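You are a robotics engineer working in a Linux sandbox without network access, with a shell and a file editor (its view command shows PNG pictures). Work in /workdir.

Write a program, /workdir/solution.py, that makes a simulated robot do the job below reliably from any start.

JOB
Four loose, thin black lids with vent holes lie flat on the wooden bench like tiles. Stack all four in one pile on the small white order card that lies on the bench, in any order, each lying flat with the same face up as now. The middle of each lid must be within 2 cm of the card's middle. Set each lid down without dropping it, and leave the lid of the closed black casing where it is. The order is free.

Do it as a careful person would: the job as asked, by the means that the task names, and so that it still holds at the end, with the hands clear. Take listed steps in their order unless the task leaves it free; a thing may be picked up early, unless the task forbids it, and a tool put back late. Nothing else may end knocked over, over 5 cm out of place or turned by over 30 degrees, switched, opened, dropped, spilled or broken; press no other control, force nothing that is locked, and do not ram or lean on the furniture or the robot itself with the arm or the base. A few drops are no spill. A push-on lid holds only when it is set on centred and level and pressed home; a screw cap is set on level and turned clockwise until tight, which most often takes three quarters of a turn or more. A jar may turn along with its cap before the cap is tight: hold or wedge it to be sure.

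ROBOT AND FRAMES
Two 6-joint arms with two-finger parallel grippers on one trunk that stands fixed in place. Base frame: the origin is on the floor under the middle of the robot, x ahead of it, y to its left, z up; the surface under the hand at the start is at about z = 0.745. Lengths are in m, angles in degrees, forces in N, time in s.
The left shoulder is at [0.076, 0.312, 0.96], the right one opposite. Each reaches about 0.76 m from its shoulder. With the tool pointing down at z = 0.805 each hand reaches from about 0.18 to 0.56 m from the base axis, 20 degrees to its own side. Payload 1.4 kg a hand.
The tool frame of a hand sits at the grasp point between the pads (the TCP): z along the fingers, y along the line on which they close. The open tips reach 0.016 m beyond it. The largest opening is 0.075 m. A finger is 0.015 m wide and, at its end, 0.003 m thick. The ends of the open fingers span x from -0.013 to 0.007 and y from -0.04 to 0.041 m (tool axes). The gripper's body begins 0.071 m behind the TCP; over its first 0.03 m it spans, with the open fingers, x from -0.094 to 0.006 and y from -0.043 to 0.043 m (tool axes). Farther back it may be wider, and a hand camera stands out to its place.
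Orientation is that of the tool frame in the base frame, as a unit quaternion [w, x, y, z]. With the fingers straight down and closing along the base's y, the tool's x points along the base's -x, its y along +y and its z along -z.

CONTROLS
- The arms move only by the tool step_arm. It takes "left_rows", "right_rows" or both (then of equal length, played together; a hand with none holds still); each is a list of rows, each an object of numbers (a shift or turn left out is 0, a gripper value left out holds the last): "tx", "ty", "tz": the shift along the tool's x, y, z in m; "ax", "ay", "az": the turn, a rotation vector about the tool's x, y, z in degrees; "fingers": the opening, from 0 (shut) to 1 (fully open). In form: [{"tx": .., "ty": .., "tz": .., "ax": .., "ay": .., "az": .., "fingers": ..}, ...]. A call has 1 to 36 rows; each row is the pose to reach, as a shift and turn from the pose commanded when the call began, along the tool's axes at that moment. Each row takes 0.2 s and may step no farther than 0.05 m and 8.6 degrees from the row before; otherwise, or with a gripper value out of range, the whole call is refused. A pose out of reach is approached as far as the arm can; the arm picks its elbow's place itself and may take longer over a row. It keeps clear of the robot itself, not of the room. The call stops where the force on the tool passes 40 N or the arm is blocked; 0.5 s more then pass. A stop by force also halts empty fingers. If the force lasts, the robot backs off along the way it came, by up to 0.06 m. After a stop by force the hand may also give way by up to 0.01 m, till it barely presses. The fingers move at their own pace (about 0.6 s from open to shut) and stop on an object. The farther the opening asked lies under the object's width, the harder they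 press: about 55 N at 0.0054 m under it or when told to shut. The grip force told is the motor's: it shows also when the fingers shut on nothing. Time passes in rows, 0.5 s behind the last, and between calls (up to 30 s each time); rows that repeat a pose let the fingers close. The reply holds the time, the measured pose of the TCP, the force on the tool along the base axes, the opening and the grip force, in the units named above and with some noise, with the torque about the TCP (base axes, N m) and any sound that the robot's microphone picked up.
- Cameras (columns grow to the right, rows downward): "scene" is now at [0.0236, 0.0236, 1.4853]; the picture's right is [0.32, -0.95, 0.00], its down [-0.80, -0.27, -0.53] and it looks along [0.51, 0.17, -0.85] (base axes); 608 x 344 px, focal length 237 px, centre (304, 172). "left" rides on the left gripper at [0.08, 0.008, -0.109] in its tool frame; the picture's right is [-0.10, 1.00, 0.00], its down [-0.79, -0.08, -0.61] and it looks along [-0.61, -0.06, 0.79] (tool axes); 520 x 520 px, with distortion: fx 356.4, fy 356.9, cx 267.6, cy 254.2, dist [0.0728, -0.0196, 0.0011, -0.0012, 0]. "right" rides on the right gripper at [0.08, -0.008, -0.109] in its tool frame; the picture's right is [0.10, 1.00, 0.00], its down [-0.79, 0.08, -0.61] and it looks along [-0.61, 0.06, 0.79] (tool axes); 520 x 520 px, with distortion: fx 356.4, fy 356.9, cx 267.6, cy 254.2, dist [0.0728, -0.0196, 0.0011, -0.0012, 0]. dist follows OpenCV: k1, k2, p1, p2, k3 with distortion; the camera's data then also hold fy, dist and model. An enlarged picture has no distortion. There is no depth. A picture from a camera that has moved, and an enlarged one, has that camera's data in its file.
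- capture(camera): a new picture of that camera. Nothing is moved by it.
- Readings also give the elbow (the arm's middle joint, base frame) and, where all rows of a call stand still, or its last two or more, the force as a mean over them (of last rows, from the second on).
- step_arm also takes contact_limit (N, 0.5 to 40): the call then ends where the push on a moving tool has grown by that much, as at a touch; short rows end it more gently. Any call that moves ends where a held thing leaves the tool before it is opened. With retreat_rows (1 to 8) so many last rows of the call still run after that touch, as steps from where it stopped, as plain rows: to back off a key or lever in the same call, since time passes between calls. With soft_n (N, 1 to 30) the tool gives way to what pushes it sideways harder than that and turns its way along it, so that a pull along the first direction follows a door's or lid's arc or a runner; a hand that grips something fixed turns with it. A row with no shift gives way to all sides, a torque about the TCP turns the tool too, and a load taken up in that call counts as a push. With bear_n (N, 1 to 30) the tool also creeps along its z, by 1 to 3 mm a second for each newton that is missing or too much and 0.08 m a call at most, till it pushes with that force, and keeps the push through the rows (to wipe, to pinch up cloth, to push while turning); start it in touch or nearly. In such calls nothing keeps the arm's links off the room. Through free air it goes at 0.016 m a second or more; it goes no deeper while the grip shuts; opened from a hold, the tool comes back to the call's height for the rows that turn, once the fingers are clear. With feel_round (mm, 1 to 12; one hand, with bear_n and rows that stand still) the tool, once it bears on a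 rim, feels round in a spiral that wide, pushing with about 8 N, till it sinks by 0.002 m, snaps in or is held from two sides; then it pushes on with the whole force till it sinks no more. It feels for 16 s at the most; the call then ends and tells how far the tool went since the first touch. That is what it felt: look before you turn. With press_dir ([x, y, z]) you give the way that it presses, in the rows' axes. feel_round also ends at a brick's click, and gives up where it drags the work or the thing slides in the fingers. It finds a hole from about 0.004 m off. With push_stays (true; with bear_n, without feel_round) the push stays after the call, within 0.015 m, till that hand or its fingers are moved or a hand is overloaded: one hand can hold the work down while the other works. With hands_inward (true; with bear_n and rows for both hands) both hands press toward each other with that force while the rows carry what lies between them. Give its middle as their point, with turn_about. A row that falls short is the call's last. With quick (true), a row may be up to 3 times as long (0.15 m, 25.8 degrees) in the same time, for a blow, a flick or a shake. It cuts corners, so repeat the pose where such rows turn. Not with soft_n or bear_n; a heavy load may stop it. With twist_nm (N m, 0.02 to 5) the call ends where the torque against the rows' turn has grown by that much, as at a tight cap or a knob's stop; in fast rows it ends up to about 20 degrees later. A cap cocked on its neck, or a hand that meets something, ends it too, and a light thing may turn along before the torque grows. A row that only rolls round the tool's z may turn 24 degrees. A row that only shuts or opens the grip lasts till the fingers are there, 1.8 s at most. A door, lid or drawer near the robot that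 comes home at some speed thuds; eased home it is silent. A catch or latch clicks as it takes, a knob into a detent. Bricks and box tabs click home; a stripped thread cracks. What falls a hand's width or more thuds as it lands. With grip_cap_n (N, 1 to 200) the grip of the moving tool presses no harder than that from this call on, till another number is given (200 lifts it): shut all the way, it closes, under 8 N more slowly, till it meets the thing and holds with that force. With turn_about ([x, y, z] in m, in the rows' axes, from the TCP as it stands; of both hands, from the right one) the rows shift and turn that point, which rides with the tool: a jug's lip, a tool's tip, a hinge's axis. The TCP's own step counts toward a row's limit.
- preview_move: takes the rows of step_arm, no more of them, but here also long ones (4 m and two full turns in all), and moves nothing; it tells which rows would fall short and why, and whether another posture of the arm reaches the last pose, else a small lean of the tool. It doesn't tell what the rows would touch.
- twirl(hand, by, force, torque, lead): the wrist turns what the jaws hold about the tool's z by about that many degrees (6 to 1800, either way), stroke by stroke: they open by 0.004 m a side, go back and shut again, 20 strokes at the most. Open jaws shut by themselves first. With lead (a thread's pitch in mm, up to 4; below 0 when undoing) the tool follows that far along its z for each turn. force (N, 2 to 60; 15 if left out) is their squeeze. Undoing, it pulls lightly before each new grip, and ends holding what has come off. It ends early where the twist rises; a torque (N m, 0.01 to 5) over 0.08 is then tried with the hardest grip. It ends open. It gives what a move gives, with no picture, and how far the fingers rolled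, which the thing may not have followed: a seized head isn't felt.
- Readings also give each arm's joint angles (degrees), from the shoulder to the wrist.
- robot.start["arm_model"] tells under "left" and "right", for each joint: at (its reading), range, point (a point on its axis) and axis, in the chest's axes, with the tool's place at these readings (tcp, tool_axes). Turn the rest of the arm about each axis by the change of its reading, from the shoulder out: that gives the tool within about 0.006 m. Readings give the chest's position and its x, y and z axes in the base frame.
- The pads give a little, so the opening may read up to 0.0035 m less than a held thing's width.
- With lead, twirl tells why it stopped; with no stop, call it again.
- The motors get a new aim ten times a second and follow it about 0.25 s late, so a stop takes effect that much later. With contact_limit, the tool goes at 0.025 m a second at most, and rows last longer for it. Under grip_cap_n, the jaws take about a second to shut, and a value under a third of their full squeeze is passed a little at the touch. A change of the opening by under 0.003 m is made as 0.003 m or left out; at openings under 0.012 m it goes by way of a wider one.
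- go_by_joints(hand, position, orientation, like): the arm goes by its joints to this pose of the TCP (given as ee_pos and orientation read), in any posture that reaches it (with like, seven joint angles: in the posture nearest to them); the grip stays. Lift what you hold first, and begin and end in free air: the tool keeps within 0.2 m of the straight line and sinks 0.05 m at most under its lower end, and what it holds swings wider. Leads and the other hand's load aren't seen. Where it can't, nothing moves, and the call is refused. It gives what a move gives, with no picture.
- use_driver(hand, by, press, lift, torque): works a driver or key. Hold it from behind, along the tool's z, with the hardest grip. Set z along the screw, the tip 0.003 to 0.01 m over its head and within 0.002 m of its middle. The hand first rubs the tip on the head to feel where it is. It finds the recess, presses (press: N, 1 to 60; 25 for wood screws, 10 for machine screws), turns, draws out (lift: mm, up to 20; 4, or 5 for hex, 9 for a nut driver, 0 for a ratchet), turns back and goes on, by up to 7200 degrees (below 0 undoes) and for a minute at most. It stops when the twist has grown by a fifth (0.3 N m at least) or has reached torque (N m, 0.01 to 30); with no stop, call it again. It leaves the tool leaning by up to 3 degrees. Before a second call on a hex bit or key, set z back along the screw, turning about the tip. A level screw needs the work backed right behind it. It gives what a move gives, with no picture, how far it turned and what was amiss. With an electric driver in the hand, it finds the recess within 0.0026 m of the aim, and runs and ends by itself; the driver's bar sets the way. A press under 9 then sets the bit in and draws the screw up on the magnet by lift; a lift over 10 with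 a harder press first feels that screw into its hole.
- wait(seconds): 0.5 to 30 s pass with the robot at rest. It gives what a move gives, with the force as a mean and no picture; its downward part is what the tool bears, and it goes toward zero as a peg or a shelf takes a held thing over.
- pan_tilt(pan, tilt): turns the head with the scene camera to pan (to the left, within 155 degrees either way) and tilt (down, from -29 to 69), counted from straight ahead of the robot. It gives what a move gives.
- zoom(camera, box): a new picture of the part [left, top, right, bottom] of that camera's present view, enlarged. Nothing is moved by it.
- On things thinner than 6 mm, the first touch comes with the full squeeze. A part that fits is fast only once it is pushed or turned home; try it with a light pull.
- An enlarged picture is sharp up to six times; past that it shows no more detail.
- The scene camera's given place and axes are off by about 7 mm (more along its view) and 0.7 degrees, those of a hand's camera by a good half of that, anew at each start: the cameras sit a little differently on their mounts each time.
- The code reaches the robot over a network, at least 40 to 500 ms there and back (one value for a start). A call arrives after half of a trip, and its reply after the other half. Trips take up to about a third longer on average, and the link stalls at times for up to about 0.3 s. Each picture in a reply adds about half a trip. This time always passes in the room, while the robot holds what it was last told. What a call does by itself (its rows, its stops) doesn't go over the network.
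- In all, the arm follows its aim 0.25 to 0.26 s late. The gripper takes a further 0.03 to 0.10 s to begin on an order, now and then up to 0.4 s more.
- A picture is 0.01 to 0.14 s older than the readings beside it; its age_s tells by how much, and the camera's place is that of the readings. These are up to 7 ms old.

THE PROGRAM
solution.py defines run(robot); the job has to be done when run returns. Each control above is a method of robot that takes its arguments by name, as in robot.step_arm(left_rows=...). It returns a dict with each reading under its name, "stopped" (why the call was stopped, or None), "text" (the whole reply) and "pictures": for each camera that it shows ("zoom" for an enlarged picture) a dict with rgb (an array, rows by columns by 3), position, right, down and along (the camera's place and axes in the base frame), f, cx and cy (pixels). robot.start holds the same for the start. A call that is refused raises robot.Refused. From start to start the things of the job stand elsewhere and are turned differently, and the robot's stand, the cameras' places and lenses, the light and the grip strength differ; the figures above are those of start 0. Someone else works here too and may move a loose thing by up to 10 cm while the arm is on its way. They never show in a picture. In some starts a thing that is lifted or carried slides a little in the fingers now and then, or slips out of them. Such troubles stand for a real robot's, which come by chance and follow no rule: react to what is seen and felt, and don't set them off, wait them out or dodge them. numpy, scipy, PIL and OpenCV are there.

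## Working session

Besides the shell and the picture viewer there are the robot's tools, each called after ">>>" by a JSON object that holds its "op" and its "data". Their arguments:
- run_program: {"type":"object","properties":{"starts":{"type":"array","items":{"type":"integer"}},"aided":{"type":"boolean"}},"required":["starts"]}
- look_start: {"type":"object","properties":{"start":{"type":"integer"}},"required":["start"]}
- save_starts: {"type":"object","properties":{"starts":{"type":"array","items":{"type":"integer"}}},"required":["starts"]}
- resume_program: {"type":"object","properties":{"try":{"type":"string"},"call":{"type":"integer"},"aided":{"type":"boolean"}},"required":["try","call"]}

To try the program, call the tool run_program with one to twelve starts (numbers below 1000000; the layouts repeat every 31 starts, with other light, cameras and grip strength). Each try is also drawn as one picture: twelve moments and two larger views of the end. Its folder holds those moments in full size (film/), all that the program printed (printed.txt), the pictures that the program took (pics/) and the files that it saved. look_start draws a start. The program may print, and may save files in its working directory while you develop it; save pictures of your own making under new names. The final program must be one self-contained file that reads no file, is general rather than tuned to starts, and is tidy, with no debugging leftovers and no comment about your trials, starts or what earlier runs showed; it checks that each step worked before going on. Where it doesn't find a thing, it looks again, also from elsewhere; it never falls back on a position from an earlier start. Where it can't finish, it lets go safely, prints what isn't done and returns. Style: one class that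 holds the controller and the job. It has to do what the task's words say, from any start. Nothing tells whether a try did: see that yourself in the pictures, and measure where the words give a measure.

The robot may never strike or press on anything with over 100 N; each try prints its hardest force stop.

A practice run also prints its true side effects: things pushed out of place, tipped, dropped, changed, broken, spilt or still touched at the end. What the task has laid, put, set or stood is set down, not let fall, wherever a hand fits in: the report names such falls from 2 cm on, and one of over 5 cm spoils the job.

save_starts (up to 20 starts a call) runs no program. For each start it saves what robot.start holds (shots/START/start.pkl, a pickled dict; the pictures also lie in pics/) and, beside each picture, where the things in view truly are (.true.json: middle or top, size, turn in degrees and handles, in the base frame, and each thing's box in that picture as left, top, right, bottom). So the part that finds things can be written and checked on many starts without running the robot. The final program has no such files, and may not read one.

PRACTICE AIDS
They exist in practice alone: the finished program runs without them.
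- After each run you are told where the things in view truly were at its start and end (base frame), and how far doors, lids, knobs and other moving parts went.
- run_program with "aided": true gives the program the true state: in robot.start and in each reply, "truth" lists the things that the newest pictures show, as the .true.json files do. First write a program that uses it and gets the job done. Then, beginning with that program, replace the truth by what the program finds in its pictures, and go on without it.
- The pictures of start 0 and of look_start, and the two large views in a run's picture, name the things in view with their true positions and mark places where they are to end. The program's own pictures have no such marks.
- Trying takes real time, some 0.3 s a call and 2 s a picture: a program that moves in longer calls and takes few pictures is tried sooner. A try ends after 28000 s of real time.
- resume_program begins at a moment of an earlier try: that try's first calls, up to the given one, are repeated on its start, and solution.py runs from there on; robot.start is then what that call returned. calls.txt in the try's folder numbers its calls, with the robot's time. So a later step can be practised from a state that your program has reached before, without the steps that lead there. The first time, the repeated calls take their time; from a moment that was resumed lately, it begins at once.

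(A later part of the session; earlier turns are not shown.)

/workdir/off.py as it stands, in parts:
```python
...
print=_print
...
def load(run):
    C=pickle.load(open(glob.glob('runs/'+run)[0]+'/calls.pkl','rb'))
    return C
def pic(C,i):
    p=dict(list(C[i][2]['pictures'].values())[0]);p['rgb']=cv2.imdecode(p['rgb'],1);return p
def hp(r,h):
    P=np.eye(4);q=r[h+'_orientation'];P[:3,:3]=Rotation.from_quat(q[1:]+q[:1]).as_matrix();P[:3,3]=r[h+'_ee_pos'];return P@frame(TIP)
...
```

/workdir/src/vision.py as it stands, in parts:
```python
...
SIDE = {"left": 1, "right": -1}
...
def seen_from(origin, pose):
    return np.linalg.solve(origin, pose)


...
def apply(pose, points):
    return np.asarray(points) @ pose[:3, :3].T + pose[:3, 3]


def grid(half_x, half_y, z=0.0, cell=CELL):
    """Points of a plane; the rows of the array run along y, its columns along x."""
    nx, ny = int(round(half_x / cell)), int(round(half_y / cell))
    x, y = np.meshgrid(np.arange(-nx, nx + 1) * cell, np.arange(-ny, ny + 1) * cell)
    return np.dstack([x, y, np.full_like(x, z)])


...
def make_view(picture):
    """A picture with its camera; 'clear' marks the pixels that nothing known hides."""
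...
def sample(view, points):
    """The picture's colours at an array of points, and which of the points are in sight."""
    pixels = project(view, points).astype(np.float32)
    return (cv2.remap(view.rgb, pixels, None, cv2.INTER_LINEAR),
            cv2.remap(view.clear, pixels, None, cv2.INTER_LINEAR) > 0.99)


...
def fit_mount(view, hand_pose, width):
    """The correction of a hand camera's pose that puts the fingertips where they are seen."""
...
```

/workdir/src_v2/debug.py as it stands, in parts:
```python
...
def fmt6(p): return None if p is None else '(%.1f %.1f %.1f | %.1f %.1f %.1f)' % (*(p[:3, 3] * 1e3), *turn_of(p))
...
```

View /workdir/pics/a.png

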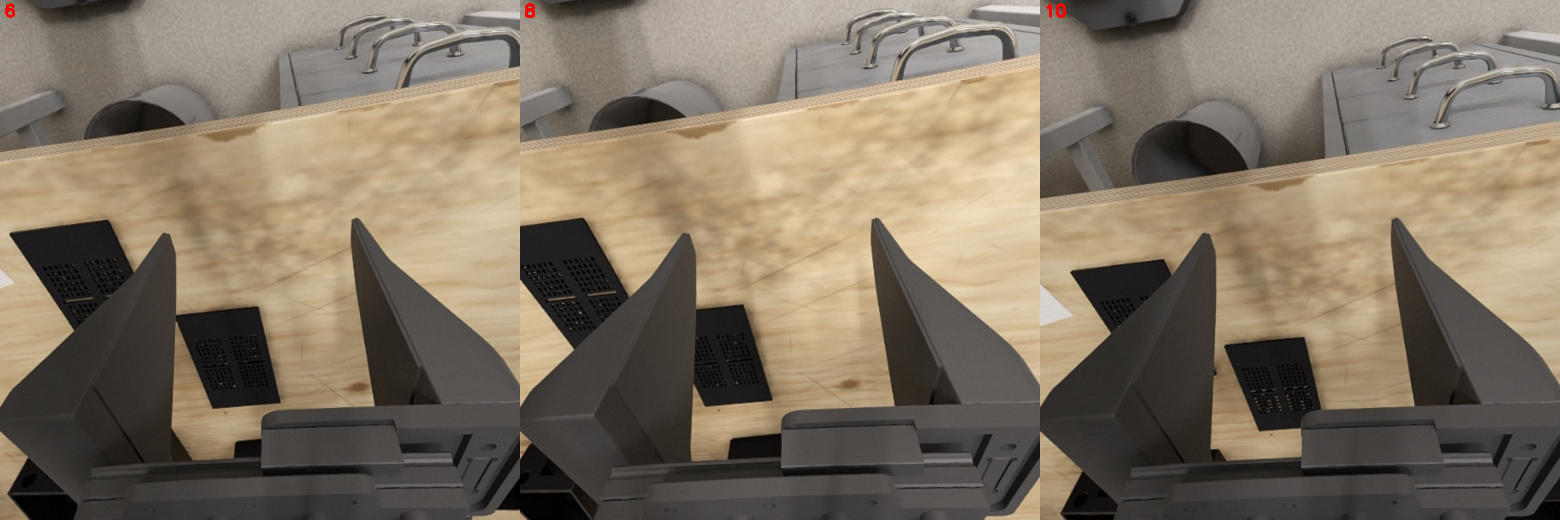

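```bash
cd /workdir && cat > t8.py <<'E'
exec(open('off.py').read())
import os
def cal_views():
    out=[]
    for f in sorted(glob.glob('runs/*/calls.pkl')):
        run=f.split('/')[1];s=int(run.split('start')[1])
        cache=f'pics/cal_{s}.pkl'
        if not os.path.exists(cache):
            C=load(run);d=[]
            for h in SIDE:
                ids=[i for i,c in enumerate(C) if c[0]=='capture' and c[1]['camera']==h]
                if not ids: continue
                p=dict(C[0][2]['pictures'][h]);p['rgb']=np.zeros((2,2,3))
                cam=seen_from(hp(C[0][2],h),make_view(p).pose)
                w=[c[2][h+'_width'] for c in C[:ids[0]] if h+'_width' in c[2]][-1]
                d.append((s,h,pic(C,ids[0]),cam,w))
            pickle.dump(d,open(cache,'wb'))
    for f in sorted(glob.glob('pics/cal_*.pkl'),key=lambda f:int(f[9:-4])): out+=pickle.load(open(f,'rb'))
    return out
if __name__=='__main__':
  ims=[]
  for s,h,p,cam,w in cal_views():
    view=make_view(p);at=view.pose@np.linalg.inv(cam);o=[]
    for y in (-w/2,w/2):
        points = apply(at, grid(0.024, 0.018, cell=0.0002) * (1, np.sign(y), 1) + (0, y, 0))
        rgb, known = sample(view, points)
        red = cv2.GaussianBlur(rgb[..., 0], (0, 0), 0.8)
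        finger, ground = np.percentile(red, (7, 60))
        dark = red < 0.55 * finger + 0.45 * ground
        _, labels, stats, _ = cv2.connectedComponentsWithStats(dark.astype(np.uint8))
        dark = labels == 1 + np.argmax(stats[1:, cv2.CC_STAT_AREA])
        thickness = dark.sum(axis=0)
        end = np.flatnonzero(thickness >= 4)[-1]
        inner = np.argmax(dark[:, max(end - 40,0):end - 10], axis=0)
        o.append('f %3d g %3d end %3d th %2d in %3d ptp %d'%(finger,ground,end,thickness[end-15],inner.min(),np.ptp(inner)))
    print(s,h[0],*o,fmt6(fit_mount(view,at,w)),sep=' | ')
E
python3 t8.py
```

```text
0 | l | f  57 g 164 end 119 th 29 in 100 ptp 0 | f  54 g 182 end 123 th 25 in 105 ptp 0 | (-0.5 -0.8 8.6 | 0.0 -0.0 0.3)
1 | l | f  48 g 147 end 127 th 30 in 121 ptp 1 | f  47 g 158 end 128 th 24 in  70 ptp 0 | (4.7 0.3 4.2 | -0.0 0.1 0.1)
1 | r | f  51 g 137 end 111 th 24 in  88 ptp 0 | f  42 g 158 end 110 th 28 in  92 ptp 1 | (-0.2 -1.4 -1.5 | 0.0 0.0 -0.1)
2 | l | f  56 g 163 end 139 th 29 in  96 ptp 1 | f  45 g 161 end 141 th 26 in  89 ptp 1 | (1.0 2.7 4.1 | -0.1 0.0 0.1)
2 | r | f  47 g 113 end 123 th 25 in  99 ptp 0 | f  32 g 139 end 121 th 27 in  81 ptp 0 | (1.7 0.5 -0.0 | -0.0 0.1 -0.1)
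3 | l | f  65 g 162 end 104 th 28 in 103 ptp 1 | f  67 g 192 end 105 th 25 in  90 ptp 1 | (0.9 -2.8 2.6 | 0.1 0.0 0.1)
3 | r | f  59 g 137 end 140 th 23 in  83 ptp 1 | f  42 g 184 end 140 th 28 in  78 ptp 0 | (0.0 4.0 -5.2 | -0.1 0.0 -0.0)
4 | l | f  69 g 173 end  92 th 29 in 102 ptp 1 | f  70 g 201 end  93 th 24 in  93 ptp 1 | (0.4 -4.6 2.2 | 0.1 0.0 0.1)
4 | r | f  48 g 102 end 121 th 29 in 106 ptp 1 | f  33 g 155 end 118 th 28 in  94 ptp 0 | (1.2 -0.7 6.8 | 0.0 0.0 -0.2)
5 | l | f  50 g 146 end 138 th 29 in  95 ptp 1 | f  43 g 163 end 138 th 27 in 107 ptp 0 | (-0.7 1.7 9.6 | -0.1 -0.0 -0.0)
5 | r | f  54 g 152 end  92 th 25 in 113 ptp 0 | f  41 g 142 end  91 th 27 in  71 ptp 1 | (4.3 -4.0 -1.6 | 0.1 0.1 -0.0)
6 | l | f  61 g 184 end 122 th 28 in  79 ptp 1 | f  51 g 181 end 123 th 26 in 111 ptp 1 | (-2.8 0.2 3.9 | -0.0 -0.1 0.1)
6 | r | f  60 g 147 end 109 th 25 in  94 ptp 0 | f  45 g 150 end 109 th 30 in 107 ptp 0 | (-0.9 -2.5 5.8 | 0.1 -0.0 -0.0)
7 | l | f  52 g 145 end 142 th 28 in  90 ptp 0 | f  47 g 171 end 141 th 25 in  98 ptp 0 | (-0.3 2.9 5.1 | -0.1 0.0 -0.1)
7 | r | f  51 g 143 end 117 th 23 in  84 ptp 1 | f  42 g 173 end 120 th 29 in 100 ptp 0 | (-1.4 -0.5 1.0 | 0.0 -0.1 0.2)
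8 | l | f  65 g 173 end 128 th 29 in  92 ptp 1 | f  60 g 195 end 124 th 25 in  88 ptp 0 | (0.6 0.8 0.7 | -0.0 0.1 -0.3)
8 | r | f  58 g 142 end 115 th 27 in 124 ptp 1 | f  43 g 163 end 113 th 27 in  77 ptp 0 | (4.4 -1.3 6.7 | 0.0 0.1 -0.1)
9 | l | f  55 g 149 end 144 th 30 in  97 ptp 0 | f  50 g 166 end 144 th 25 in  94 ptp 0 | (0.7 3.0 6.4 | -0.1 0.0 0.0)
9 | r | f  59 g 168 end 122 th 24 in  89 ptp 1 | f  41 g 161 end 121 th 29 in  88 ptp 1 | (0.1 0.4 -0.9 | -0.0 0.0 -0.1)
10 | l | f  50 g 137 end 121 th 28 in  96 ptp 0 | f  54 g 166 end 121 th 26 in  81 ptp 1 | (1.4 0.2 -1.4 | -0.0 0.0 0.0)
10 | r | f  49 g 119 end 111 th 23 in  78 ptp 1 | f  39 g 169 end 111 th 28 in  90 ptp 1 | (-1.0 -1.0 -5.5 | 0.0 -0.0 -0.0)
11 | l | f  26 g 170 end 240 th 23 in 158 ptp 1 | f  69 g 196 end 115 th 24 in  88 ptp 0 | None
11 | r | f  60 g 146 end 116 th 25 in 118 ptp 1 | f  45 g 169 end 116 th 27 in  73 ptp 0 | (4.2 -0.7 3.7 | 0.0 0.1 0.0)
12 | l | f  48 g 126 end  88 th 29 in 117 ptp 0 | f  52 g 140 end  88 th 24 in  80 ptp 1 | (2.7 -5.5 2.0 | 0.1 0.1 0.0)
12 | r | f  47 g 141 end 125 th 25 in  90 ptp 1 | f  39 g 163 end 124 th 30 in 105 ptp 0 | (-1.3 -0.1 5.8 | -0.0 -0.0 -0.1)
13 | l | f  58 g 148 end 116 th 29 in 105 ptp 1 | f  55 g 169 end 114 th 24 in  82 ptp 1 | (2.0 -1.2 1.7 | 0.0 0.1 -0.1)
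13 | r | f  48 g 130 end 126 th 26 in 107 ptp 0 | f  35 g 145 end 126 th 29 in  89 ptp 1 | (1.5 0.3 6.3 | -0.0 0.0 0.0)
14 | l | f  81 g 205 end 104 th 29 in 103 ptp 1 | f  86 g 233 end 104 th 24 in  84 ptp 0 | (1.5 -2.7 0.4 | 0.1 0.0 0.0)
14 | r | f  58 g 128 end 106 th 25 in  80 ptp 1 | f  41 g 171 end 108 th 29 in 110 ptp 1 | (-2.5 -2.5 2.2 | 0.1 -0.1 0.1)
15 | l | f  76 g 182 end 125 th 27 in  91 ptp 0 | f  77 g 217 end 122 th 24 in  80 ptp 0 | (1.1 0.9 -3.4 | -0.0 0.1 -0.2)
15 | r | f  62 g 155 end 133 th 25 in  93 ptp 1 | f  47 g 183 end 132 th 28 in  81 ptp 1 | (0.9 2.2 -0.8 | -0.1 0.0 -0.1)
16 | l | f  76 g 213 end 120 th 27 in  95 ptp 0 | f  72 g 199 end 123 th 23 in  80 ptp 0 | (1.4 0.4 -2.2 | 0.0 0.0 0.2)
16 | r | f  65 g 174 end 107 th 25 in 106 ptp 0 | f  52 g 181 end 109 th 28 in  90 ptp 0 | (1.7 -2.2 4.1 | 0.0 0.0 0.1)
17 | l | f  59 g 162 end 125 th 30 in 108 ptp 0 | f  60 g 184 end 126 th 24 in  76 ptp 1 | (2.9 0.4 1.8 | -0.0 0.1 0.1)
17 | r | f  51 g 135 end 121 th 25 in 100 ptp 1 | f  38 g 161 end 122 th 28 in  80 ptp 0 | (1.8 0.4 -0.0 | -0.0 0.0 0.1)
18 | l | f  71 g 183 end 118 th 27 in  64 ptp 1 | f  64 g 201 end 116 th 27 in 131 ptp 1 | (-6.0 -0.6 5.6 | -0.0 -0.1 -0.1)
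18 | r | f  73 g 184 end 127 th 24 in  81 ptp 0 | f  57 g 205 end 127 th 30 in 121 ptp 0 | (-3.5 -0.1 8.0 | -0.0 -0.1 -0.0)
19 | l | f  82 g 198 end 117 th 29 in 106 ptp 0 | f  86 g 212 end 117 th 24 in  77 ptp 1 | (2.6 -0.8 0.3 | 0.0 0.1 0.0)
19 | r | f  70 g 183 end 147 th 25 in  93 ptp 0 | f  54 g 202 end 147 th 29 in  89 ptp 1 | (-0.1 4.0 3.6 | -0.1 -0.0 -0.0)
31 | l | f  71 g 187 end 111 th 28 in 108 ptp 1 | f  68 g 198 end 111 th 25 in  97 ptp 1 | (0.8 -2.4 7.6 | 0.0 0.0 0.0)
31 | r | f  55 g 133 end  96 th 24 in  91 ptp 0 | f  48 g 156 end  95 th 28 in  91 ptp 1 | (0.4 -3.6 -2.4 | 0.1 0.0 -0.1)
32 | l | f  80 g 217 end 148 th 31 in 108 ptp 0 | f  69 g 228 end 144 th 27 in  95 ptp 1 | (1.6 2.6 10.9 | -0.1 0.1 -0.3)
32 | r | f  65 g 174 end 124 th 24 in 100 ptp 1 | f  53 g 190 end 124 th 27 in  73 ptp 0 | (2.5 1.1 -2.0 | -0.0 0.1 0.0)
33 | l | f  63 g 193 end 113 th 26 in  74 ptp 0 | f  68 g 198 end 116 th 24 in  90 ptp 0 | (-1.7 0.1 -7.2 | 0.0 -0.1 0.2)
33 | r | f  37 g  97 end 143 th 28 in 109 ptp 2 | f  25 g 130 end 142 th 30 in  86 ptp 0 | (1.9 2.8 8.2 | -0.1 0.1 -0.1)
34 | l | f  77 g 185 end 101 th 27 in  71 ptp 1 | f  74 g 213 end 100 th 24 in 115 ptp 1 | (-4.3 -2.8 0.1 | 0.1 -0.1 -0.1)
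34 | r | f  55 g 123 end 112 th 21 in  60 ptp 1 | f  40 g 165 end 111 th 27 in  91 ptp 1 | (-3.1 -0.3 -12.4 | 0.0 -0.1 -0.1)
35 | l | f  56 g 140 end 114 th 28 in  90 ptp 1 | f  55 g 172 end 113 th 23 in  95 ptp 0 | (-0.6 -1.1 0.8 | 0.0 -0.0 -0.1)
35 | r | f  50 g 117 end 115 th 25 in  99 ptp 1 | f  35 g 150 end 113 th 27 in  87 ptp 1 | (1.2 -1.0 1.7 | 0.0 0.0 -0.1)
36 | l | f  75 g 203 end 113 th 28 in  94 ptp 0 | f  74 g 197 end 112 th 25 in  98 ptp 1 | (-0.5 -1.6 3.3 | 0.0 -0.0 -0.1)
36 | r | f  82 g 201 end  91 th 23 in  87 ptp 1 | f  62 g 195 end  89 th 28 in  94 ptp 1 | (-0.1 -4.4 -3.5 | 0.1 0.0 -0.1)
37 | l | f  82 g 218 end 135 th 29 in  90 ptp 1 | f  71 g 215 end 132 th 25 in  88 ptp 0 | (0.5 2.1 0.5 | -0.1 0.0 -0.2)
37 | r | f  68 g 161 end 112 th 24 in  78 ptp 0 | f  49 g 163 end 112 th 30 in 108 ptp 1 | (-2.6 -1.6 0.8 | 0.0 -0.1 -0.0)
38 | l | f  62 g 169 end 113 th 28 in  87 ptp 0 | f  68 g 178 end 112 th 25 in  90 ptp 0 | (-0.4 -0.9 -2.4 | 0.0 -0.0 -0.1)
38 | r | f  84 g 199 end  98 th 24 in  95 ptp 1 | f  60 g 224 end  99 th 26 in  81 ptp 0 | (1.7 -2.9 -4.2 | 0.1 0.0 0.1)
39 | l | f  67 g 165 end 100 th 28 in 106 ptp 1 | f  69 g 199 end 100 th 24 in  86 ptp 1 | (1.4 -3.5 2.0 | 0.1 0.0 0.0)
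39 | r | f  55 g 136 end 128 th 25 in 105 ptp 1 | f  37 g 163 end 129 th 27 in  74 ptp 0 | (2.8 1.5 0.7 | -0.0 0.1 0.1)
40 | l | f  63 g 167 end 112 th 29 in 115 ptp 1 | f  66 g 183 end 113 th 24 in  72 ptp 0 | (3.8 -1.6 1.1 | 0.0 0.1 0.1)
40 | r | f  59 g 167 end 126 th 25 in 112 ptp 0 | f  25 g 174 end 144 th 105 in  67 ptp 10 | None
41 | l | f  62 g 159 end  88 th 28 in 115 ptp 1 | f  71 g 187 end  88 th 25 in  89 ptp 1 | (1.7 -5.6 4.5 | 0.1 0.1 0.0)
41 | r | f  65 g 143 end 103 th 21 in  74 ptp 1 | f  57 g 188 end 101 th 27 in  92 ptp 0 | (-1.4 -2.2 -8.0 | 0.1 -0.0 -0.1)
42 | l | f  71 g 184 end 121 th 28 in 108 ptp 1 | f  74 g 211 end 121 th 24 in  69 ptp 0 | (3.7 0.0 -1.4 | 0.0 0.1 0.0)
42 | r | f  57 g 145 end 116 th 23 in  92 ptp 1 | f  44 g 171 end 117 th 27 in  80 ptp 0 | (1.2 -0.1 -3.5 | 0.0 0.0 0.1)
43 | l | f  68 g 177 end  95 th 27 in  78 ptp 0 | f  71 g 186 end  95 th 25 in 116 ptp 0 | (-3.8 -3.9 2.1 | 0.1 -0.1 -0.0)
43 | r | f  52 g 154 end 144 th 26 in  92 ptp 0 | f  39 g 177 end 144 th 30 in  91 ptp 1 | (-0.4 3.4 3.7 | -0.1 -0.0 -0.0)
44 | l | f  55 g 153 end 115 th 26 in  78 ptp 1 | f  62 g 180 end 112 th 23 in  69 ptp 0 | (0.9 0.5 -13.8 | 0.0 0.0 -0.2)
44 | r | f  58 g 152 end 116 th 25 in 103 ptp 1 | f  46 g 177 end 115 th 29 in  94 ptp 1 | (1.0 -1.3 5.6 | 0.0 0.0 -0.1)
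45 | l | f  71 g 166 end 101 th 28 in 111 ptp 1 | f  65 g 196 end 104 th 25 in  87 ptp 1 | (1.8 -3.4 4.4 | 0.1 0.0 0.2)
45 | r | f  55 g 107 end  96 th 27 in  72 ptp 9 | f  42 g 146 end  94 th 27 in  91 ptp 0 | None
46 | l | f  55 g 149 end 145 th 28 in  85 ptp 0 | f  55 g 182 end 141 th 23 in  76 ptp 0 | (1.3 4.3 -5.0 | -0.1 0.1 -0.3)
46 | r | f  60 g 155 end 125 th 25 in  98 ptp 1 | f  49 g 191 end 125 th 26 in  69 ptp 1 | (2.6 1.5 -4.0 | -0.0 0.1 0.0)
47 | l | f  63 g 175 end 123 th 28 in 116 ptp 0 | f  59 g 172 end 122 th 23 in  69 ptp 0 | (4.4 -0.2 1.5 | -0.0 0.1 -0.1)
47 | r | f  61 g 169 end 121 th 25 in 103 ptp 0 | f  27 g 181 end 240 th 50 in 131 ptp 2 | None
48 | l | f  62 g 164 end 121 th 29 in 110 ptp 1 | f  61 g 182 end 121 th 25 in  83 ptp 1 | (2.4 -0.6 4.7 | 0.0 0.1 0.0)
48 | r | f  56 g 142 end 120 th 25 in 102 ptp 0 | f  41 g 169 end 119 th 27 in  84 ptp 1 | (1.6 -0.2 2.2 | 0.0 0.0 -0.1)
49 | l | f  79 g 188 end 110 th 27 in  82 ptp 0 | f  80 g 216 end 110 th 26 in 106 ptp 1 | (-2.4 -1.6 1.6 | 0.0 -0.1 -0.0)
49 | r | f  89 g 193 end  93 th 24 in  92 ptp 0 | f  38 g 217 end 216 th 26 in 154 ptp 2 | None
50 | l | f  66 g 164 end  83 th 27 in 117 ptp 0 | f 118 g 192 end  81 th 25 in  72 ptp 0 | None
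62 | l | f  74 g 181 end 110 th 29 in 107 ptp 0 | f  73 g 200 end 112 th 24 in  87 ptp 0 | (1.6 -2.0 3.5 | 0.0 0.0 0.1)
62 | r | f  62 g 153 end 115 th 26 in 128 ptp 0 | f  48 g 164 end 113 th 27 in  60 ptp 1 | (6.3 -0.7 2.5 | 0.0 0.2 -0.1)
63 | l | f  64 g 182 end 114 th 27 in  79 ptp 0 | f  67 g 200 end 114 th 24 in  94 ptp 0 | (-1.5 -0.4 -3.7 | 0.0 -0.0 -0.0)
63 | r | f  65 g 171 end 128 th 25 in  94 ptp 1 | f  49 g 184 end 127 th 27 in  80 ptp 0 | (1.2 1.5 -1.5 | -0.0 0.0 -0.1)
```

```bash
cd /workdir && cat build.sh && cat src/vision.py
```

```text
#!/bin/bash
cd /workdir
if [ "$1" = final ]; then cat src/vision.py src/control.py | grep -v '#D$' > solution.py; else cat src/vision.py src/control.py src/debug.py $@ > solution.py; fi
python3 -c "import solution"
"""Stack the four loose vented lids on the order card.

The scene camera finds the lids and the card. The arm's readings are too coarse for a
68 mm lid in a 75 mm opening, so each grasp and each set-down is steered by the hand
camera, which fits the outline of the lid or the card relative to the fingertips.

Poses are 4 x 4 matrices. The frame of a lid or the card sits in the middle of its
underside, x along its length and z up. A hand's pose is that of the point between the
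fingertips' lowest corners, with the tool's axes.
"""
from types import SimpleNamespace

import cv2
import numpy as np
from scipy.optimize import least_squares
from scipy.spatial.transform import Rotation

BENCH_Z = 0.745
LID = np.array([0.125, 0.068, 0.003])
VENTS = np.array([0.074, 0.06, 0.0])     # the part of a lid that has holes
CARD = np.array([0.127, 0.076, 0.0])
OPENING = 0.075
TIP = np.array([0.0055, 0.0, 0.016])     # the fingertips' corner on the camera's side, tool axes
DOWN = np.diag([-1.0, 1.0, -1.0, 1.0])
CELL = 0.001                             # side of a map's cell

# How far a fit may shift (m) and turn (degrees) a rectangle, in its own axes.
FREE = np.array([0.01, 0.01, 0.01, 4, 4, 6])
SLIGHT = np.array([0.003, 0.003, 0.003, 1.2, 1.2, 1.8])
LEVEL = np.array([0.004, 0.004, 0.001, 0, 0, 0.5])
FLAT = np.array([0.01, 0.01, 0, 0, 0, 6])
PINCHED = np.array([0.01, 0, 0, 0, 6, 0])

# By a hand's readings, a thing may be turned and raised this much from where it is expected.
NEAR_YAWS = np.arange(-12, 13, 3)
NEAR_HEIGHTS = (0, 0.01, -0.01, 0.02, -0.02)

SIDE = {"left": 1, "right": -1}
LID_COUNT = 4
MAX_ROUNDS = 24
MAX_LEAN = 34            # the fingers point outward by up to this to reach far things
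MAX_STRETCH = 0.955      # of the arm's length
CARRY_HEIGHT = 0.02
PINCH = 0.060            # opening asked for to hold a lid
ON_PILE = 0.014          # a lid this near the card's middle is left where it is


# ---------------------------------------------------------------- geometry

def frame(shift=(0, 0, 0), turn=(0, 0, 0)):
    """Pose from a shift and a rotation vector in degrees."""
    pose = np.eye(4)
    pose[:3, :3] = Rotation.from_rotvec(np.array(turn, float), degrees=True).as_matrix()
    pose[:3, 3] = shift
    return pose


def on_bench(x, y, yaw):
    return frame((x, y, BENCH_Z), (0, 0, yaw))


def turn_of(pose):
    return Rotation.from_matrix(pose[:3, :3]).as_rotvec(degrees=True)


def yaw_of(pose):
    """Direction of a rectangle's length, from -90 to 90 degrees."""
    return (np.degrees(np.arctan2(pose[1, 0], pose[0, 0])) + 90) % 180 - 90


def tilt_of(pose):
    return np.degrees(np.arccos(np.clip(pose[2, 2], -1, 1)))


def seen_from(origin, pose):
    return np.linalg.solve(origin, pose)


def apart(a, b):
    return np.linalg.norm(a[:2, 3] - b[:2, 3])


def apply(pose, points):
    return np.asarray(points) @ pose[:3, :3].T + pose[:3, 3]


def grid(half_x, half_y, z=0.0, cell=CELL):
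    """Points of a plane; the rows of the array run along y, its columns along x."""
    nx, ny = int(round(half_x / cell)), int(round(half_y / cell))
    x, y = np.meshgrid(np.arange(-nx, nx + 1) * cell, np.arange(-ny, ny + 1) * cell)
    return np.dstack([x, y, np.full_like(x, z)])


def covers(pose, size, points, margin=0.0):
    """Which points lie within a rectangle's footprint."""
    local = apply(np.linalg.inv(pose), points)
    return np.all(np.abs(local[..., :2]) <= size[:2] / 2 + margin, axis=-1)


def covered(poses, size, points, margin=0.0):
    """Which points lie within the footprint of any of these rectangles."""
    inside = np.zeros(points.shape[:-1], bool)
    for pose in poses:
        inside |= covers(pose, size, points, margin)
    return inside


def beyond(edge, points):
    """How far points lie on the inner side of the bench's edge."""
    return apply(np.linalg.inv(edge), points)[..., 0]


def corners(pose, size, margin=0.0):
    a, b = size[:2] / 2 + margin
    return apply(pose, [(x, y, z) for x in (-a, a) for y in (-b, b) for z in (0, size[2])])


# ---------------------------------------------------------------- pictures

def make_view(picture):
    """A picture with its camera; 'clear' marks the pixels that nothing known hides."""
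    pose = np.eye(4)
    axes = np.column_stack([picture["right"], picture["down"], picture["along"]])
    pose[:3, :3] = Rotation.from_matrix(axes).as_matrix()
    pose[:3, 3] = picture["position"]
    rgb = np.asarray(picture["rgb"], np.float32)
    return SimpleNamespace(
        rgb=rgb, clear=np.ones(rgb.shape[:2], np.float32), pose=pose,
        focal=np.array([picture["f"], picture.get("fy", picture["f"])]),
        centre=np.array([picture["cx"], picture["cy"]]) - 0.5,
        dist=picture.get("dist", np.zeros(5)))


def project(view, points):
    local = (np.asarray(points) - view.pose[:3, 3]) @ view.pose[:3, :3]
    x, y = np.moveaxis(local[..., :2] / np.maximum(local[..., 2:], 0.005), -1, 0)
    k1, k2, p1, p2, k3 = view.dist
    r2 = np.minimum(x * x + y * y, 1.5)
    radial = 1 + r2 * (k1 + r2 * (k2 + r2 * k3))
    u = x * radial + 2 * p1 * x * y + p2 * (r2 + 2 * x * x)
    v = y * radial + 2 * p2 * x * y + p1 * (r2 + 2 * y * y)
    return np.stack([u, v], axis=-1) * view.focal + view.centre


def sample(view, points):
    """The picture's colours at an array of points, and which of the points are in sight."""
    pixels = project(view, points).astype(np.float32)
    return (cv2.remap(view.rgb, pixels, None, cv2.INTER_LINEAR),
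            cv2.remap(view.clear, pixels, None, cv2.INTER_LINEAR) > 0.99)


def hide(view, points):
    """Mark what the convex body with these corners hides."""
    hull = cv2.convexHull(np.round(project(view, points)).astype(np.int32))
    cv2.fillConvexPoly(view.clear, hull, 0)


def blueness(rgb):
    """Low for wood and high for the white card, in light and in shade."""
    return np.log((rgb[..., 2] + 8) / (rgb[..., 0] + 8))


def morph(mask, operation, cells):
    return cv2.morphologyEx(mask.astype(np.uint8), operation, np.ones((cells, cells))) > 0


def altered(record, **changes):
    return SimpleNamespace(**{**vars(record), **changes})


def make_map(view, pose, half_x, half_y, z=0.0):
    """The plane round a pose as seen from above, sorted into black, white and wood."""
    points = apply(pose, grid(half_x, half_y, z))
    rgb, known = sample(view, points)
    grey, blue = rgb.mean(axis=2), blueness(cv2.blur(rgb, (3, 3)))
    lit = known & (grey > 0.6 * np.percentile(grey[known], 90)) if known.any() else known
    wood_blue = np.percentile(blue[lit], 30) if lit.any() else 0.0
    wood_grey = np.median(grey[lit & (blue <= wood_blue + 0.05)]) if lit.any() else 1.0
    black = known & morph(known & (grey < 0.42 * wood_grey), cv2.MORPH_CLOSE, 11)   # vents filled
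    pale = blue > wood_blue + 0.22
    return SimpleNamespace(
        pose=pose, eye=seen_from(pose, view.pose)[:3, 3], points=points, known=known,
        shade=grey / wood_grey, black=black, wood=known & ~black & ~pale,
        white=known & ~black & pale & (grey > 0.85 * wood_grey))


def match_rectangles(chart, filled, size, yaws, least, group=(np.eye(4),)):
    """Poses, best first, at which a rectangle, or a group of them, lies on 'filled' with its rim
    against other things. Their scores are over 'least', where 1 is for one free all round."""
    signed = np.where(filled, 1, -1).astype(np.float32) * chart.known
    signed = cv2.blur(signed, (3, 3))[::2, ::2]
    points = grid(0.11, 0.11, cell=2 * CELL)
    scores = []
    for yaw in yaws:
        turned = [frame(turn=(0, 0, yaw)) @ member for member in group]
        core, body, outer = (covered(turned, size, points, margin) for margin in (-0.006, 0, 0.006))
        rim, ring = body & ~core, outer & ~body
        kernel = 0.4 * rim / rim.sum() + 0.2 * core / core.sum() - 0.4 * ring / ring.sum()
        scores.append(cv2.filter2D(signed, -1, kernel.astype(np.float32),
                                   borderType=cv2.BORDER_CONSTANT))
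    best, which = np.max(scores, axis=0), np.argmax(scores, axis=0)
    peaks = (best >= cv2.dilate(best, np.ones((7, 7)))) & (best > least)
    middle = (np.array(filled.shape) - 1) / 2
    for peak in np.argwhere(peaks)[np.argsort(-best[peaks])]:
        y, x = (2 * peak - middle) * CELL
        yield chart.pose @ frame((x, y, 0), (0, 0, yaws[which[tuple(peak)]]))


def outline(view, pose, size):
    """Points along a flat box's silhouette and their outward directions, in its frame."""
    eye = seen_from(pose, view.pose)[:3, 3]
    points, normals = [], []
    for axis, sign in ((0, -1), (0, 1), (1, -1), (1, 1)):
        normal, along = sign * np.eye(3)[axis], np.eye(3)[1 - axis]
        height = 0 if eye @ normal > size[axis] / 2 else size[2]
        half = size[1 - axis] / 2 - 0.003
        for place in np.linspace(-half, half, int(half / 0.001)):
            points.append(normal * size[axis] / 2 + along * place + (0, 0, height))
            normals.append(normal)
    return np.array(points), np.array(normals)


def steepest(profiles, known):
    """For each row, the fractional index at which its known part rises most."""
    rise = np.gradient(cv2.GaussianBlur(profiles, (7, 1), 1.2), axis=1) * known
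    index = np.clip(np.argmax(rise, axis=1), 1, rise.shape[1] - 2)
    before, peak, after = (rise[np.arange(len(rise)), index + k] for k in (-1, 0, 1))
    shift = 0.5 * (after - before) / np.maximum(2 * peak - before - after, 1e-6)
    return index + np.clip(shift, -1, 1)


def find_edges(view, pose, size, reach):
    """The silhouette's points that have a lid's or the card's edge within reach: the
    points, their outward directions and the edge's pixels."""
    points, normals = outline(view, pose, size)
    offsets = np.linspace(-reach, reach, 41)
    rgb, known = sample(view, apply(pose, points[:, None] + normals[:, None] * offsets[:, None]))
    index = steepest(rgb.mean(axis=2) if size[2] else 0.6 * rgb[..., 0] - rgb[..., 2], known)
    edges = points + normals * np.interp(index, np.arange(len(offsets)), offsets)[:, None]
    pixel = np.linalg.norm(view.pose[:3, 3] - pose[:3, 3]) / view.focal[0]
    flanks = np.array([-1.25, -1, -0.75, 0.75, 1, 1.25]) * max(0.002, 1.3 * pixel)
    rgb, beside = sample(view, apply(pose, edges[:, None] + normals[:, None] * flanks[:, None]))
    inner, outer = rgb[:, :3].mean(axis=1), rgb[:, 3:].mean(axis=1)
    if size[2]:
        good = outer.mean(axis=1) > 1.6 * inner.mean(axis=1) + 10
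    else:
        good = (blueness(inner) > blueness(outer) + 0.1) & (outer[:, 0] > 0.45 * inner[:, 0])
    good &= beside.all(axis=1) & (index > 2) & (index < len(offsets) - 3)
    return points[good], normals[good], project(view, apply(pose, edges[good]))


def fit_rectangle(view, pose, size, reaches, spread):
    """Fit a lid's or the card's outline to the picture's edges. Gives the pose and, for the
    near, far, right and left side, the share of it that lies on an edge."""
    for reach in reaches:
        points, normals, pixels = find_edges(view, pose, size, reach)
        if len(points) < 14:
            return pose, np.zeros(4)
        along = (project(view, apply(pose, points + 0.001 * np.cross(normals, (0, 0, 1))))
                 - project(view, apply(pose, points)))
        across = along[:, ::-1] * (1, -1) / np.linalg.norm(along, axis=1)[:, None]

        def moved(step):
            return pose @ frame(*np.split(step * spread, 2))

        def gaps(step):
            return np.sum((project(view, apply(moved(step), points)) - pixels) * across, axis=1)

        def misfit(step, damping):
            gap = gaps(step)
            return np.concatenate([gap / (1 + gap ** 2) ** damping, step])

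        step = np.zeros(6)
        for damping in (0.25, 0.45):        # stray edges count less and less
            step = least_squares(misfit, step, args=(damping,), method="lm", ftol=1e-5).x
        fitting = normals[np.abs(gaps(step)) < 1.0]
        pose = moved(step)
    sides = np.array([(-1, 0, 0), (1, 0, 0), (0, -1, 0), (0, 1, 0)]).T
    return pose, (fitting @ sides > 0.5).sum(axis=0) / (outline(view, pose, size)[1] @ sides > 0.5).sum(axis=0)


def hide_gripper(view, hand_pose, width):
    """Mark what the fingers and the gripper's body hide from the hand camera."""
    sections = ((0.001, -0.013, 0.0045), (-0.028, -0.041, 0.012), (-0.085, -0.1, 0.045))
    for side in (-1, 1):
        rings = [[(x, side * (width / 2 + y), z) for x in (0.002, back) for y in (-0.0007, thick)]
                 for z, back, thick in sections]
        for lower, upper in zip(rings, rings[1:]):
            hide(view, apply(hand_pose, lower + upper))
    hide(view, apply(hand_pose, [(0.01, y, z) for y in (-0.07, 0.07) for z in (-0.083, -0.13)]))


def find_fingertip(view, hand_pose, y):
    """Pixel of the corner of the fingertip at y, or None unless it stands out clearly."""
    points = apply(hand_pose, grid(0.024, 0.018, cell=0.0002) * (1, np.sign(y), 1) + (0, y, 0))
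    rgb, known = sample(view, points)
    red = cv2.GaussianBlur(rgb[..., 0], (0, 0), 0.8)
    finger, ground = np.percentile(red, (7, 60))
    if not known.all() or ground < 1.6 * finger + 10:
        return None
    dark = red < 0.55 * finger + 0.45 * ground
    _, labels, stats, _ = cv2.connectedComponentsWithStats(dark.astype(np.uint8))
    dark = labels == 1 + np.argmax(stats[1:, cv2.CC_STAT_AREA])
    thickness = dark.sum(axis=0)
    end = np.flatnonzero(thickness >= 4)[-1]
    if not 45 < end < dark.shape[1] - 10 or not 10 < thickness[end - 15] < 32:
        return None
    inner = np.argmax(dark[:, end - 40:end - 10], axis=0)
    if np.ptp(inner) > 5 or inner.min() < 5:
        return None
    row = inner.mean() - 0.5
    return project(view, points[0, end] + row * (points[1, end] - points[0, end]))


def fit_mount(view, hand_pose, width):
    """The correction of a hand camera's pose that puts the fingertips where they are seen."""
    sides = (-width / 2, width / 2)
    pixels = [find_fingertip(view, hand_pose, y) for y in sides]
    if any(pixel is None for pixel in pixels):
        return None
    tips = apply(hand_pose, [(0, y, 0) for y in sides])
    spread = np.array([0.003, 0.003, 0.004, 0.3, 0.3, 0.3])

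    def misfit(step):
        moved = altered(view, pose=view.pose @ frame(*np.split(step * spread, 2)))
        return np.concatenate([(project(moved, tips) - pixels).ravel(), 0.7 * step])

    step = least_squares(misfit, np.zeros(6)).x
    return frame(*np.split(step * spread, 2)) if np.abs(step).max() < 4.5 else None


def find_bench_edge(chart):
    """The bench's front edge on the scene camera's map, as a pose with its x pointing inward."""
    woody = (chart.wood * np.minimum(chart.shade, 1)).astype(np.float32)
    rise = cv2.filter2D(woody, -1, np.repeat([[-1.0, 1.0]], 12, axis=1))
    rise *= cv2.erode(chart.known.astype(np.uint8), np.ones((1, 27)))
    rows, columns, middle = np.arange(0, len(rise), 8)[:, None], np.arange(rise.shape[1]), len(rise) // 2
    lines = []
    for yaw in np.arange(-20, 20.1, 0.5):
        shift = np.round(np.tan(np.radians(yaw)) * (middle - rows)).astype(int)
        score = rise[rows, np.clip(columns + shift, 0, columns[-1])].sum(axis=0)
        lines.append((score.max(), on_bench(*chart.points[middle, np.argmax(score), :2], yaw)))
    return max(lines, key=lambda line: line[0])[1]


def read_map(chart, layer, points):
    """A layer's mean over those of the points that are in sight; 0 if there are none."""
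    rays = apply(np.linalg.inv(chart.pose), points).reshape(-1, 3) - chart.eye
    local = chart.eye - rays * chart.eye[2] / rays[:, 2:]
    cells = np.round(local[:, 1::-1] / CELL + (np.array(layer.shape) - 1) / 2).astype(int)
    cells = tuple(cells[np.all((cells >= 0) & (cells < layer.shape), axis=1)].T)
    values = layer[cells][chart.known[cells]]
    return float(values.mean()) if len(values) else 0.0


def band(pose, size, inner, outer):
    """Points of a band along a rectangle's outline, between two margins."""
    points = grid(*(size[:2] / 2 + outer), cell=2 * CELL)
    return apply(pose, points[~covers(np.eye(4), size, points, inner)])


def glowing_vents(chart, lid):
    """How many of a lid's four fields of vents are brighter than its plain ends."""
    vents = [grid(0.016, 0.008) + (x, y, 0) for x in (-0.018, 0.018) for y in (-0.016, 0.016)]
    ends = [grid(0.005, 0.026) + (x, 0, 0) for x in (-0.051, 0.051)]
    plain = max(read_map(chart, chart.shade, apply(lid, end)) for end in ends)
    return sum(read_map(chart, chart.shade, apply(lid, field)) > plain + 0.06 for field in vents)


def find_lids(view, chart, piles, once_free):
    """The lids on the scene camera's map. The bench shows through their vents, unlike those of the
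    casings. Where no casing stood, another lid may darken some of the vents, and at a pile all."""
    bench = altered(chart, known=chart.known & chart.bench)
    lids, unclaimed = [], chart.black & chart.bench
    for lid in match_rectangles(bench, chart.black, LID, np.arange(-90, 90, 4), 0.42):
        body = apply(lid, grid(*(LID[:2] / 2 - 0.003), cell=2 * CELL))
        if (read_map(chart, chart.bench, body) < 0.5 or read_map(chart, unclaimed, body) < 0.06
                or read_map(bench, chart.black, body[~covers(lid, VENTS, body)]) < 0.85):
            continue
        lid, sides = fit_rectangle(view, lid, LID, (0.006, 0.005), FLAT)
        if any(apart(lid, pile) < 0.06 for pile in piles):
            needed = 0
        else:
            needed = 1 if read_map(chart, once_free, body) > 0.9 else 4
        if sides.sum() > 1.2 and glowing_vents(chart, lid) >= needed:
            lids.append(on_bench(*lid[:2, 3], yaw_of(lid)))
            unclaimed &= ~covers(lid, LID, chart.points, 0.004)
    return lids


def uncovered(chart, edge, margin):
    """A map with only bare wood and card in sight, from a margin beyond the bench's edge on."""
    return altered(chart, known=(chart.white | chart.wood) & (beyond(edge, chart.points) > margin)
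                   & ~morph(chart.black, cv2.MORPH_DILATE, 5))


def shows_card(bare, card, slack):
    """Whether an uncovered map is white within this outline and not round it."""
    return (covers(card, CARD, bare.points[bare.white & bare.known]).sum() > 100
            and read_map(bare, bare.white, band(card, CARD, -1, -slack)) > 0.8
            and read_map(bare, bare.white, band(card, CARD, slack, 0.012)) < 0.15)


def find_card(view, bare, yaws, spread):
    """The card on an uncovered map, where lids may hide most of it, or None."""
    for card in match_rectangles(bare, bare.white, CARD, yaws, 0.05):
        if shows_card(bare, card, 0.005):
            card, sides = fit_rectangle(view, card, CARD, (0.006, 0.004, 0.003), spread)
            log('   card?', sides, shows_card(bare, card, 0.003))  #D
            if sides[:2].max() > 0.08 and sides[2:].max() > 0.08 and shows_card(bare, card, 0.003):
                return card
    return None
```

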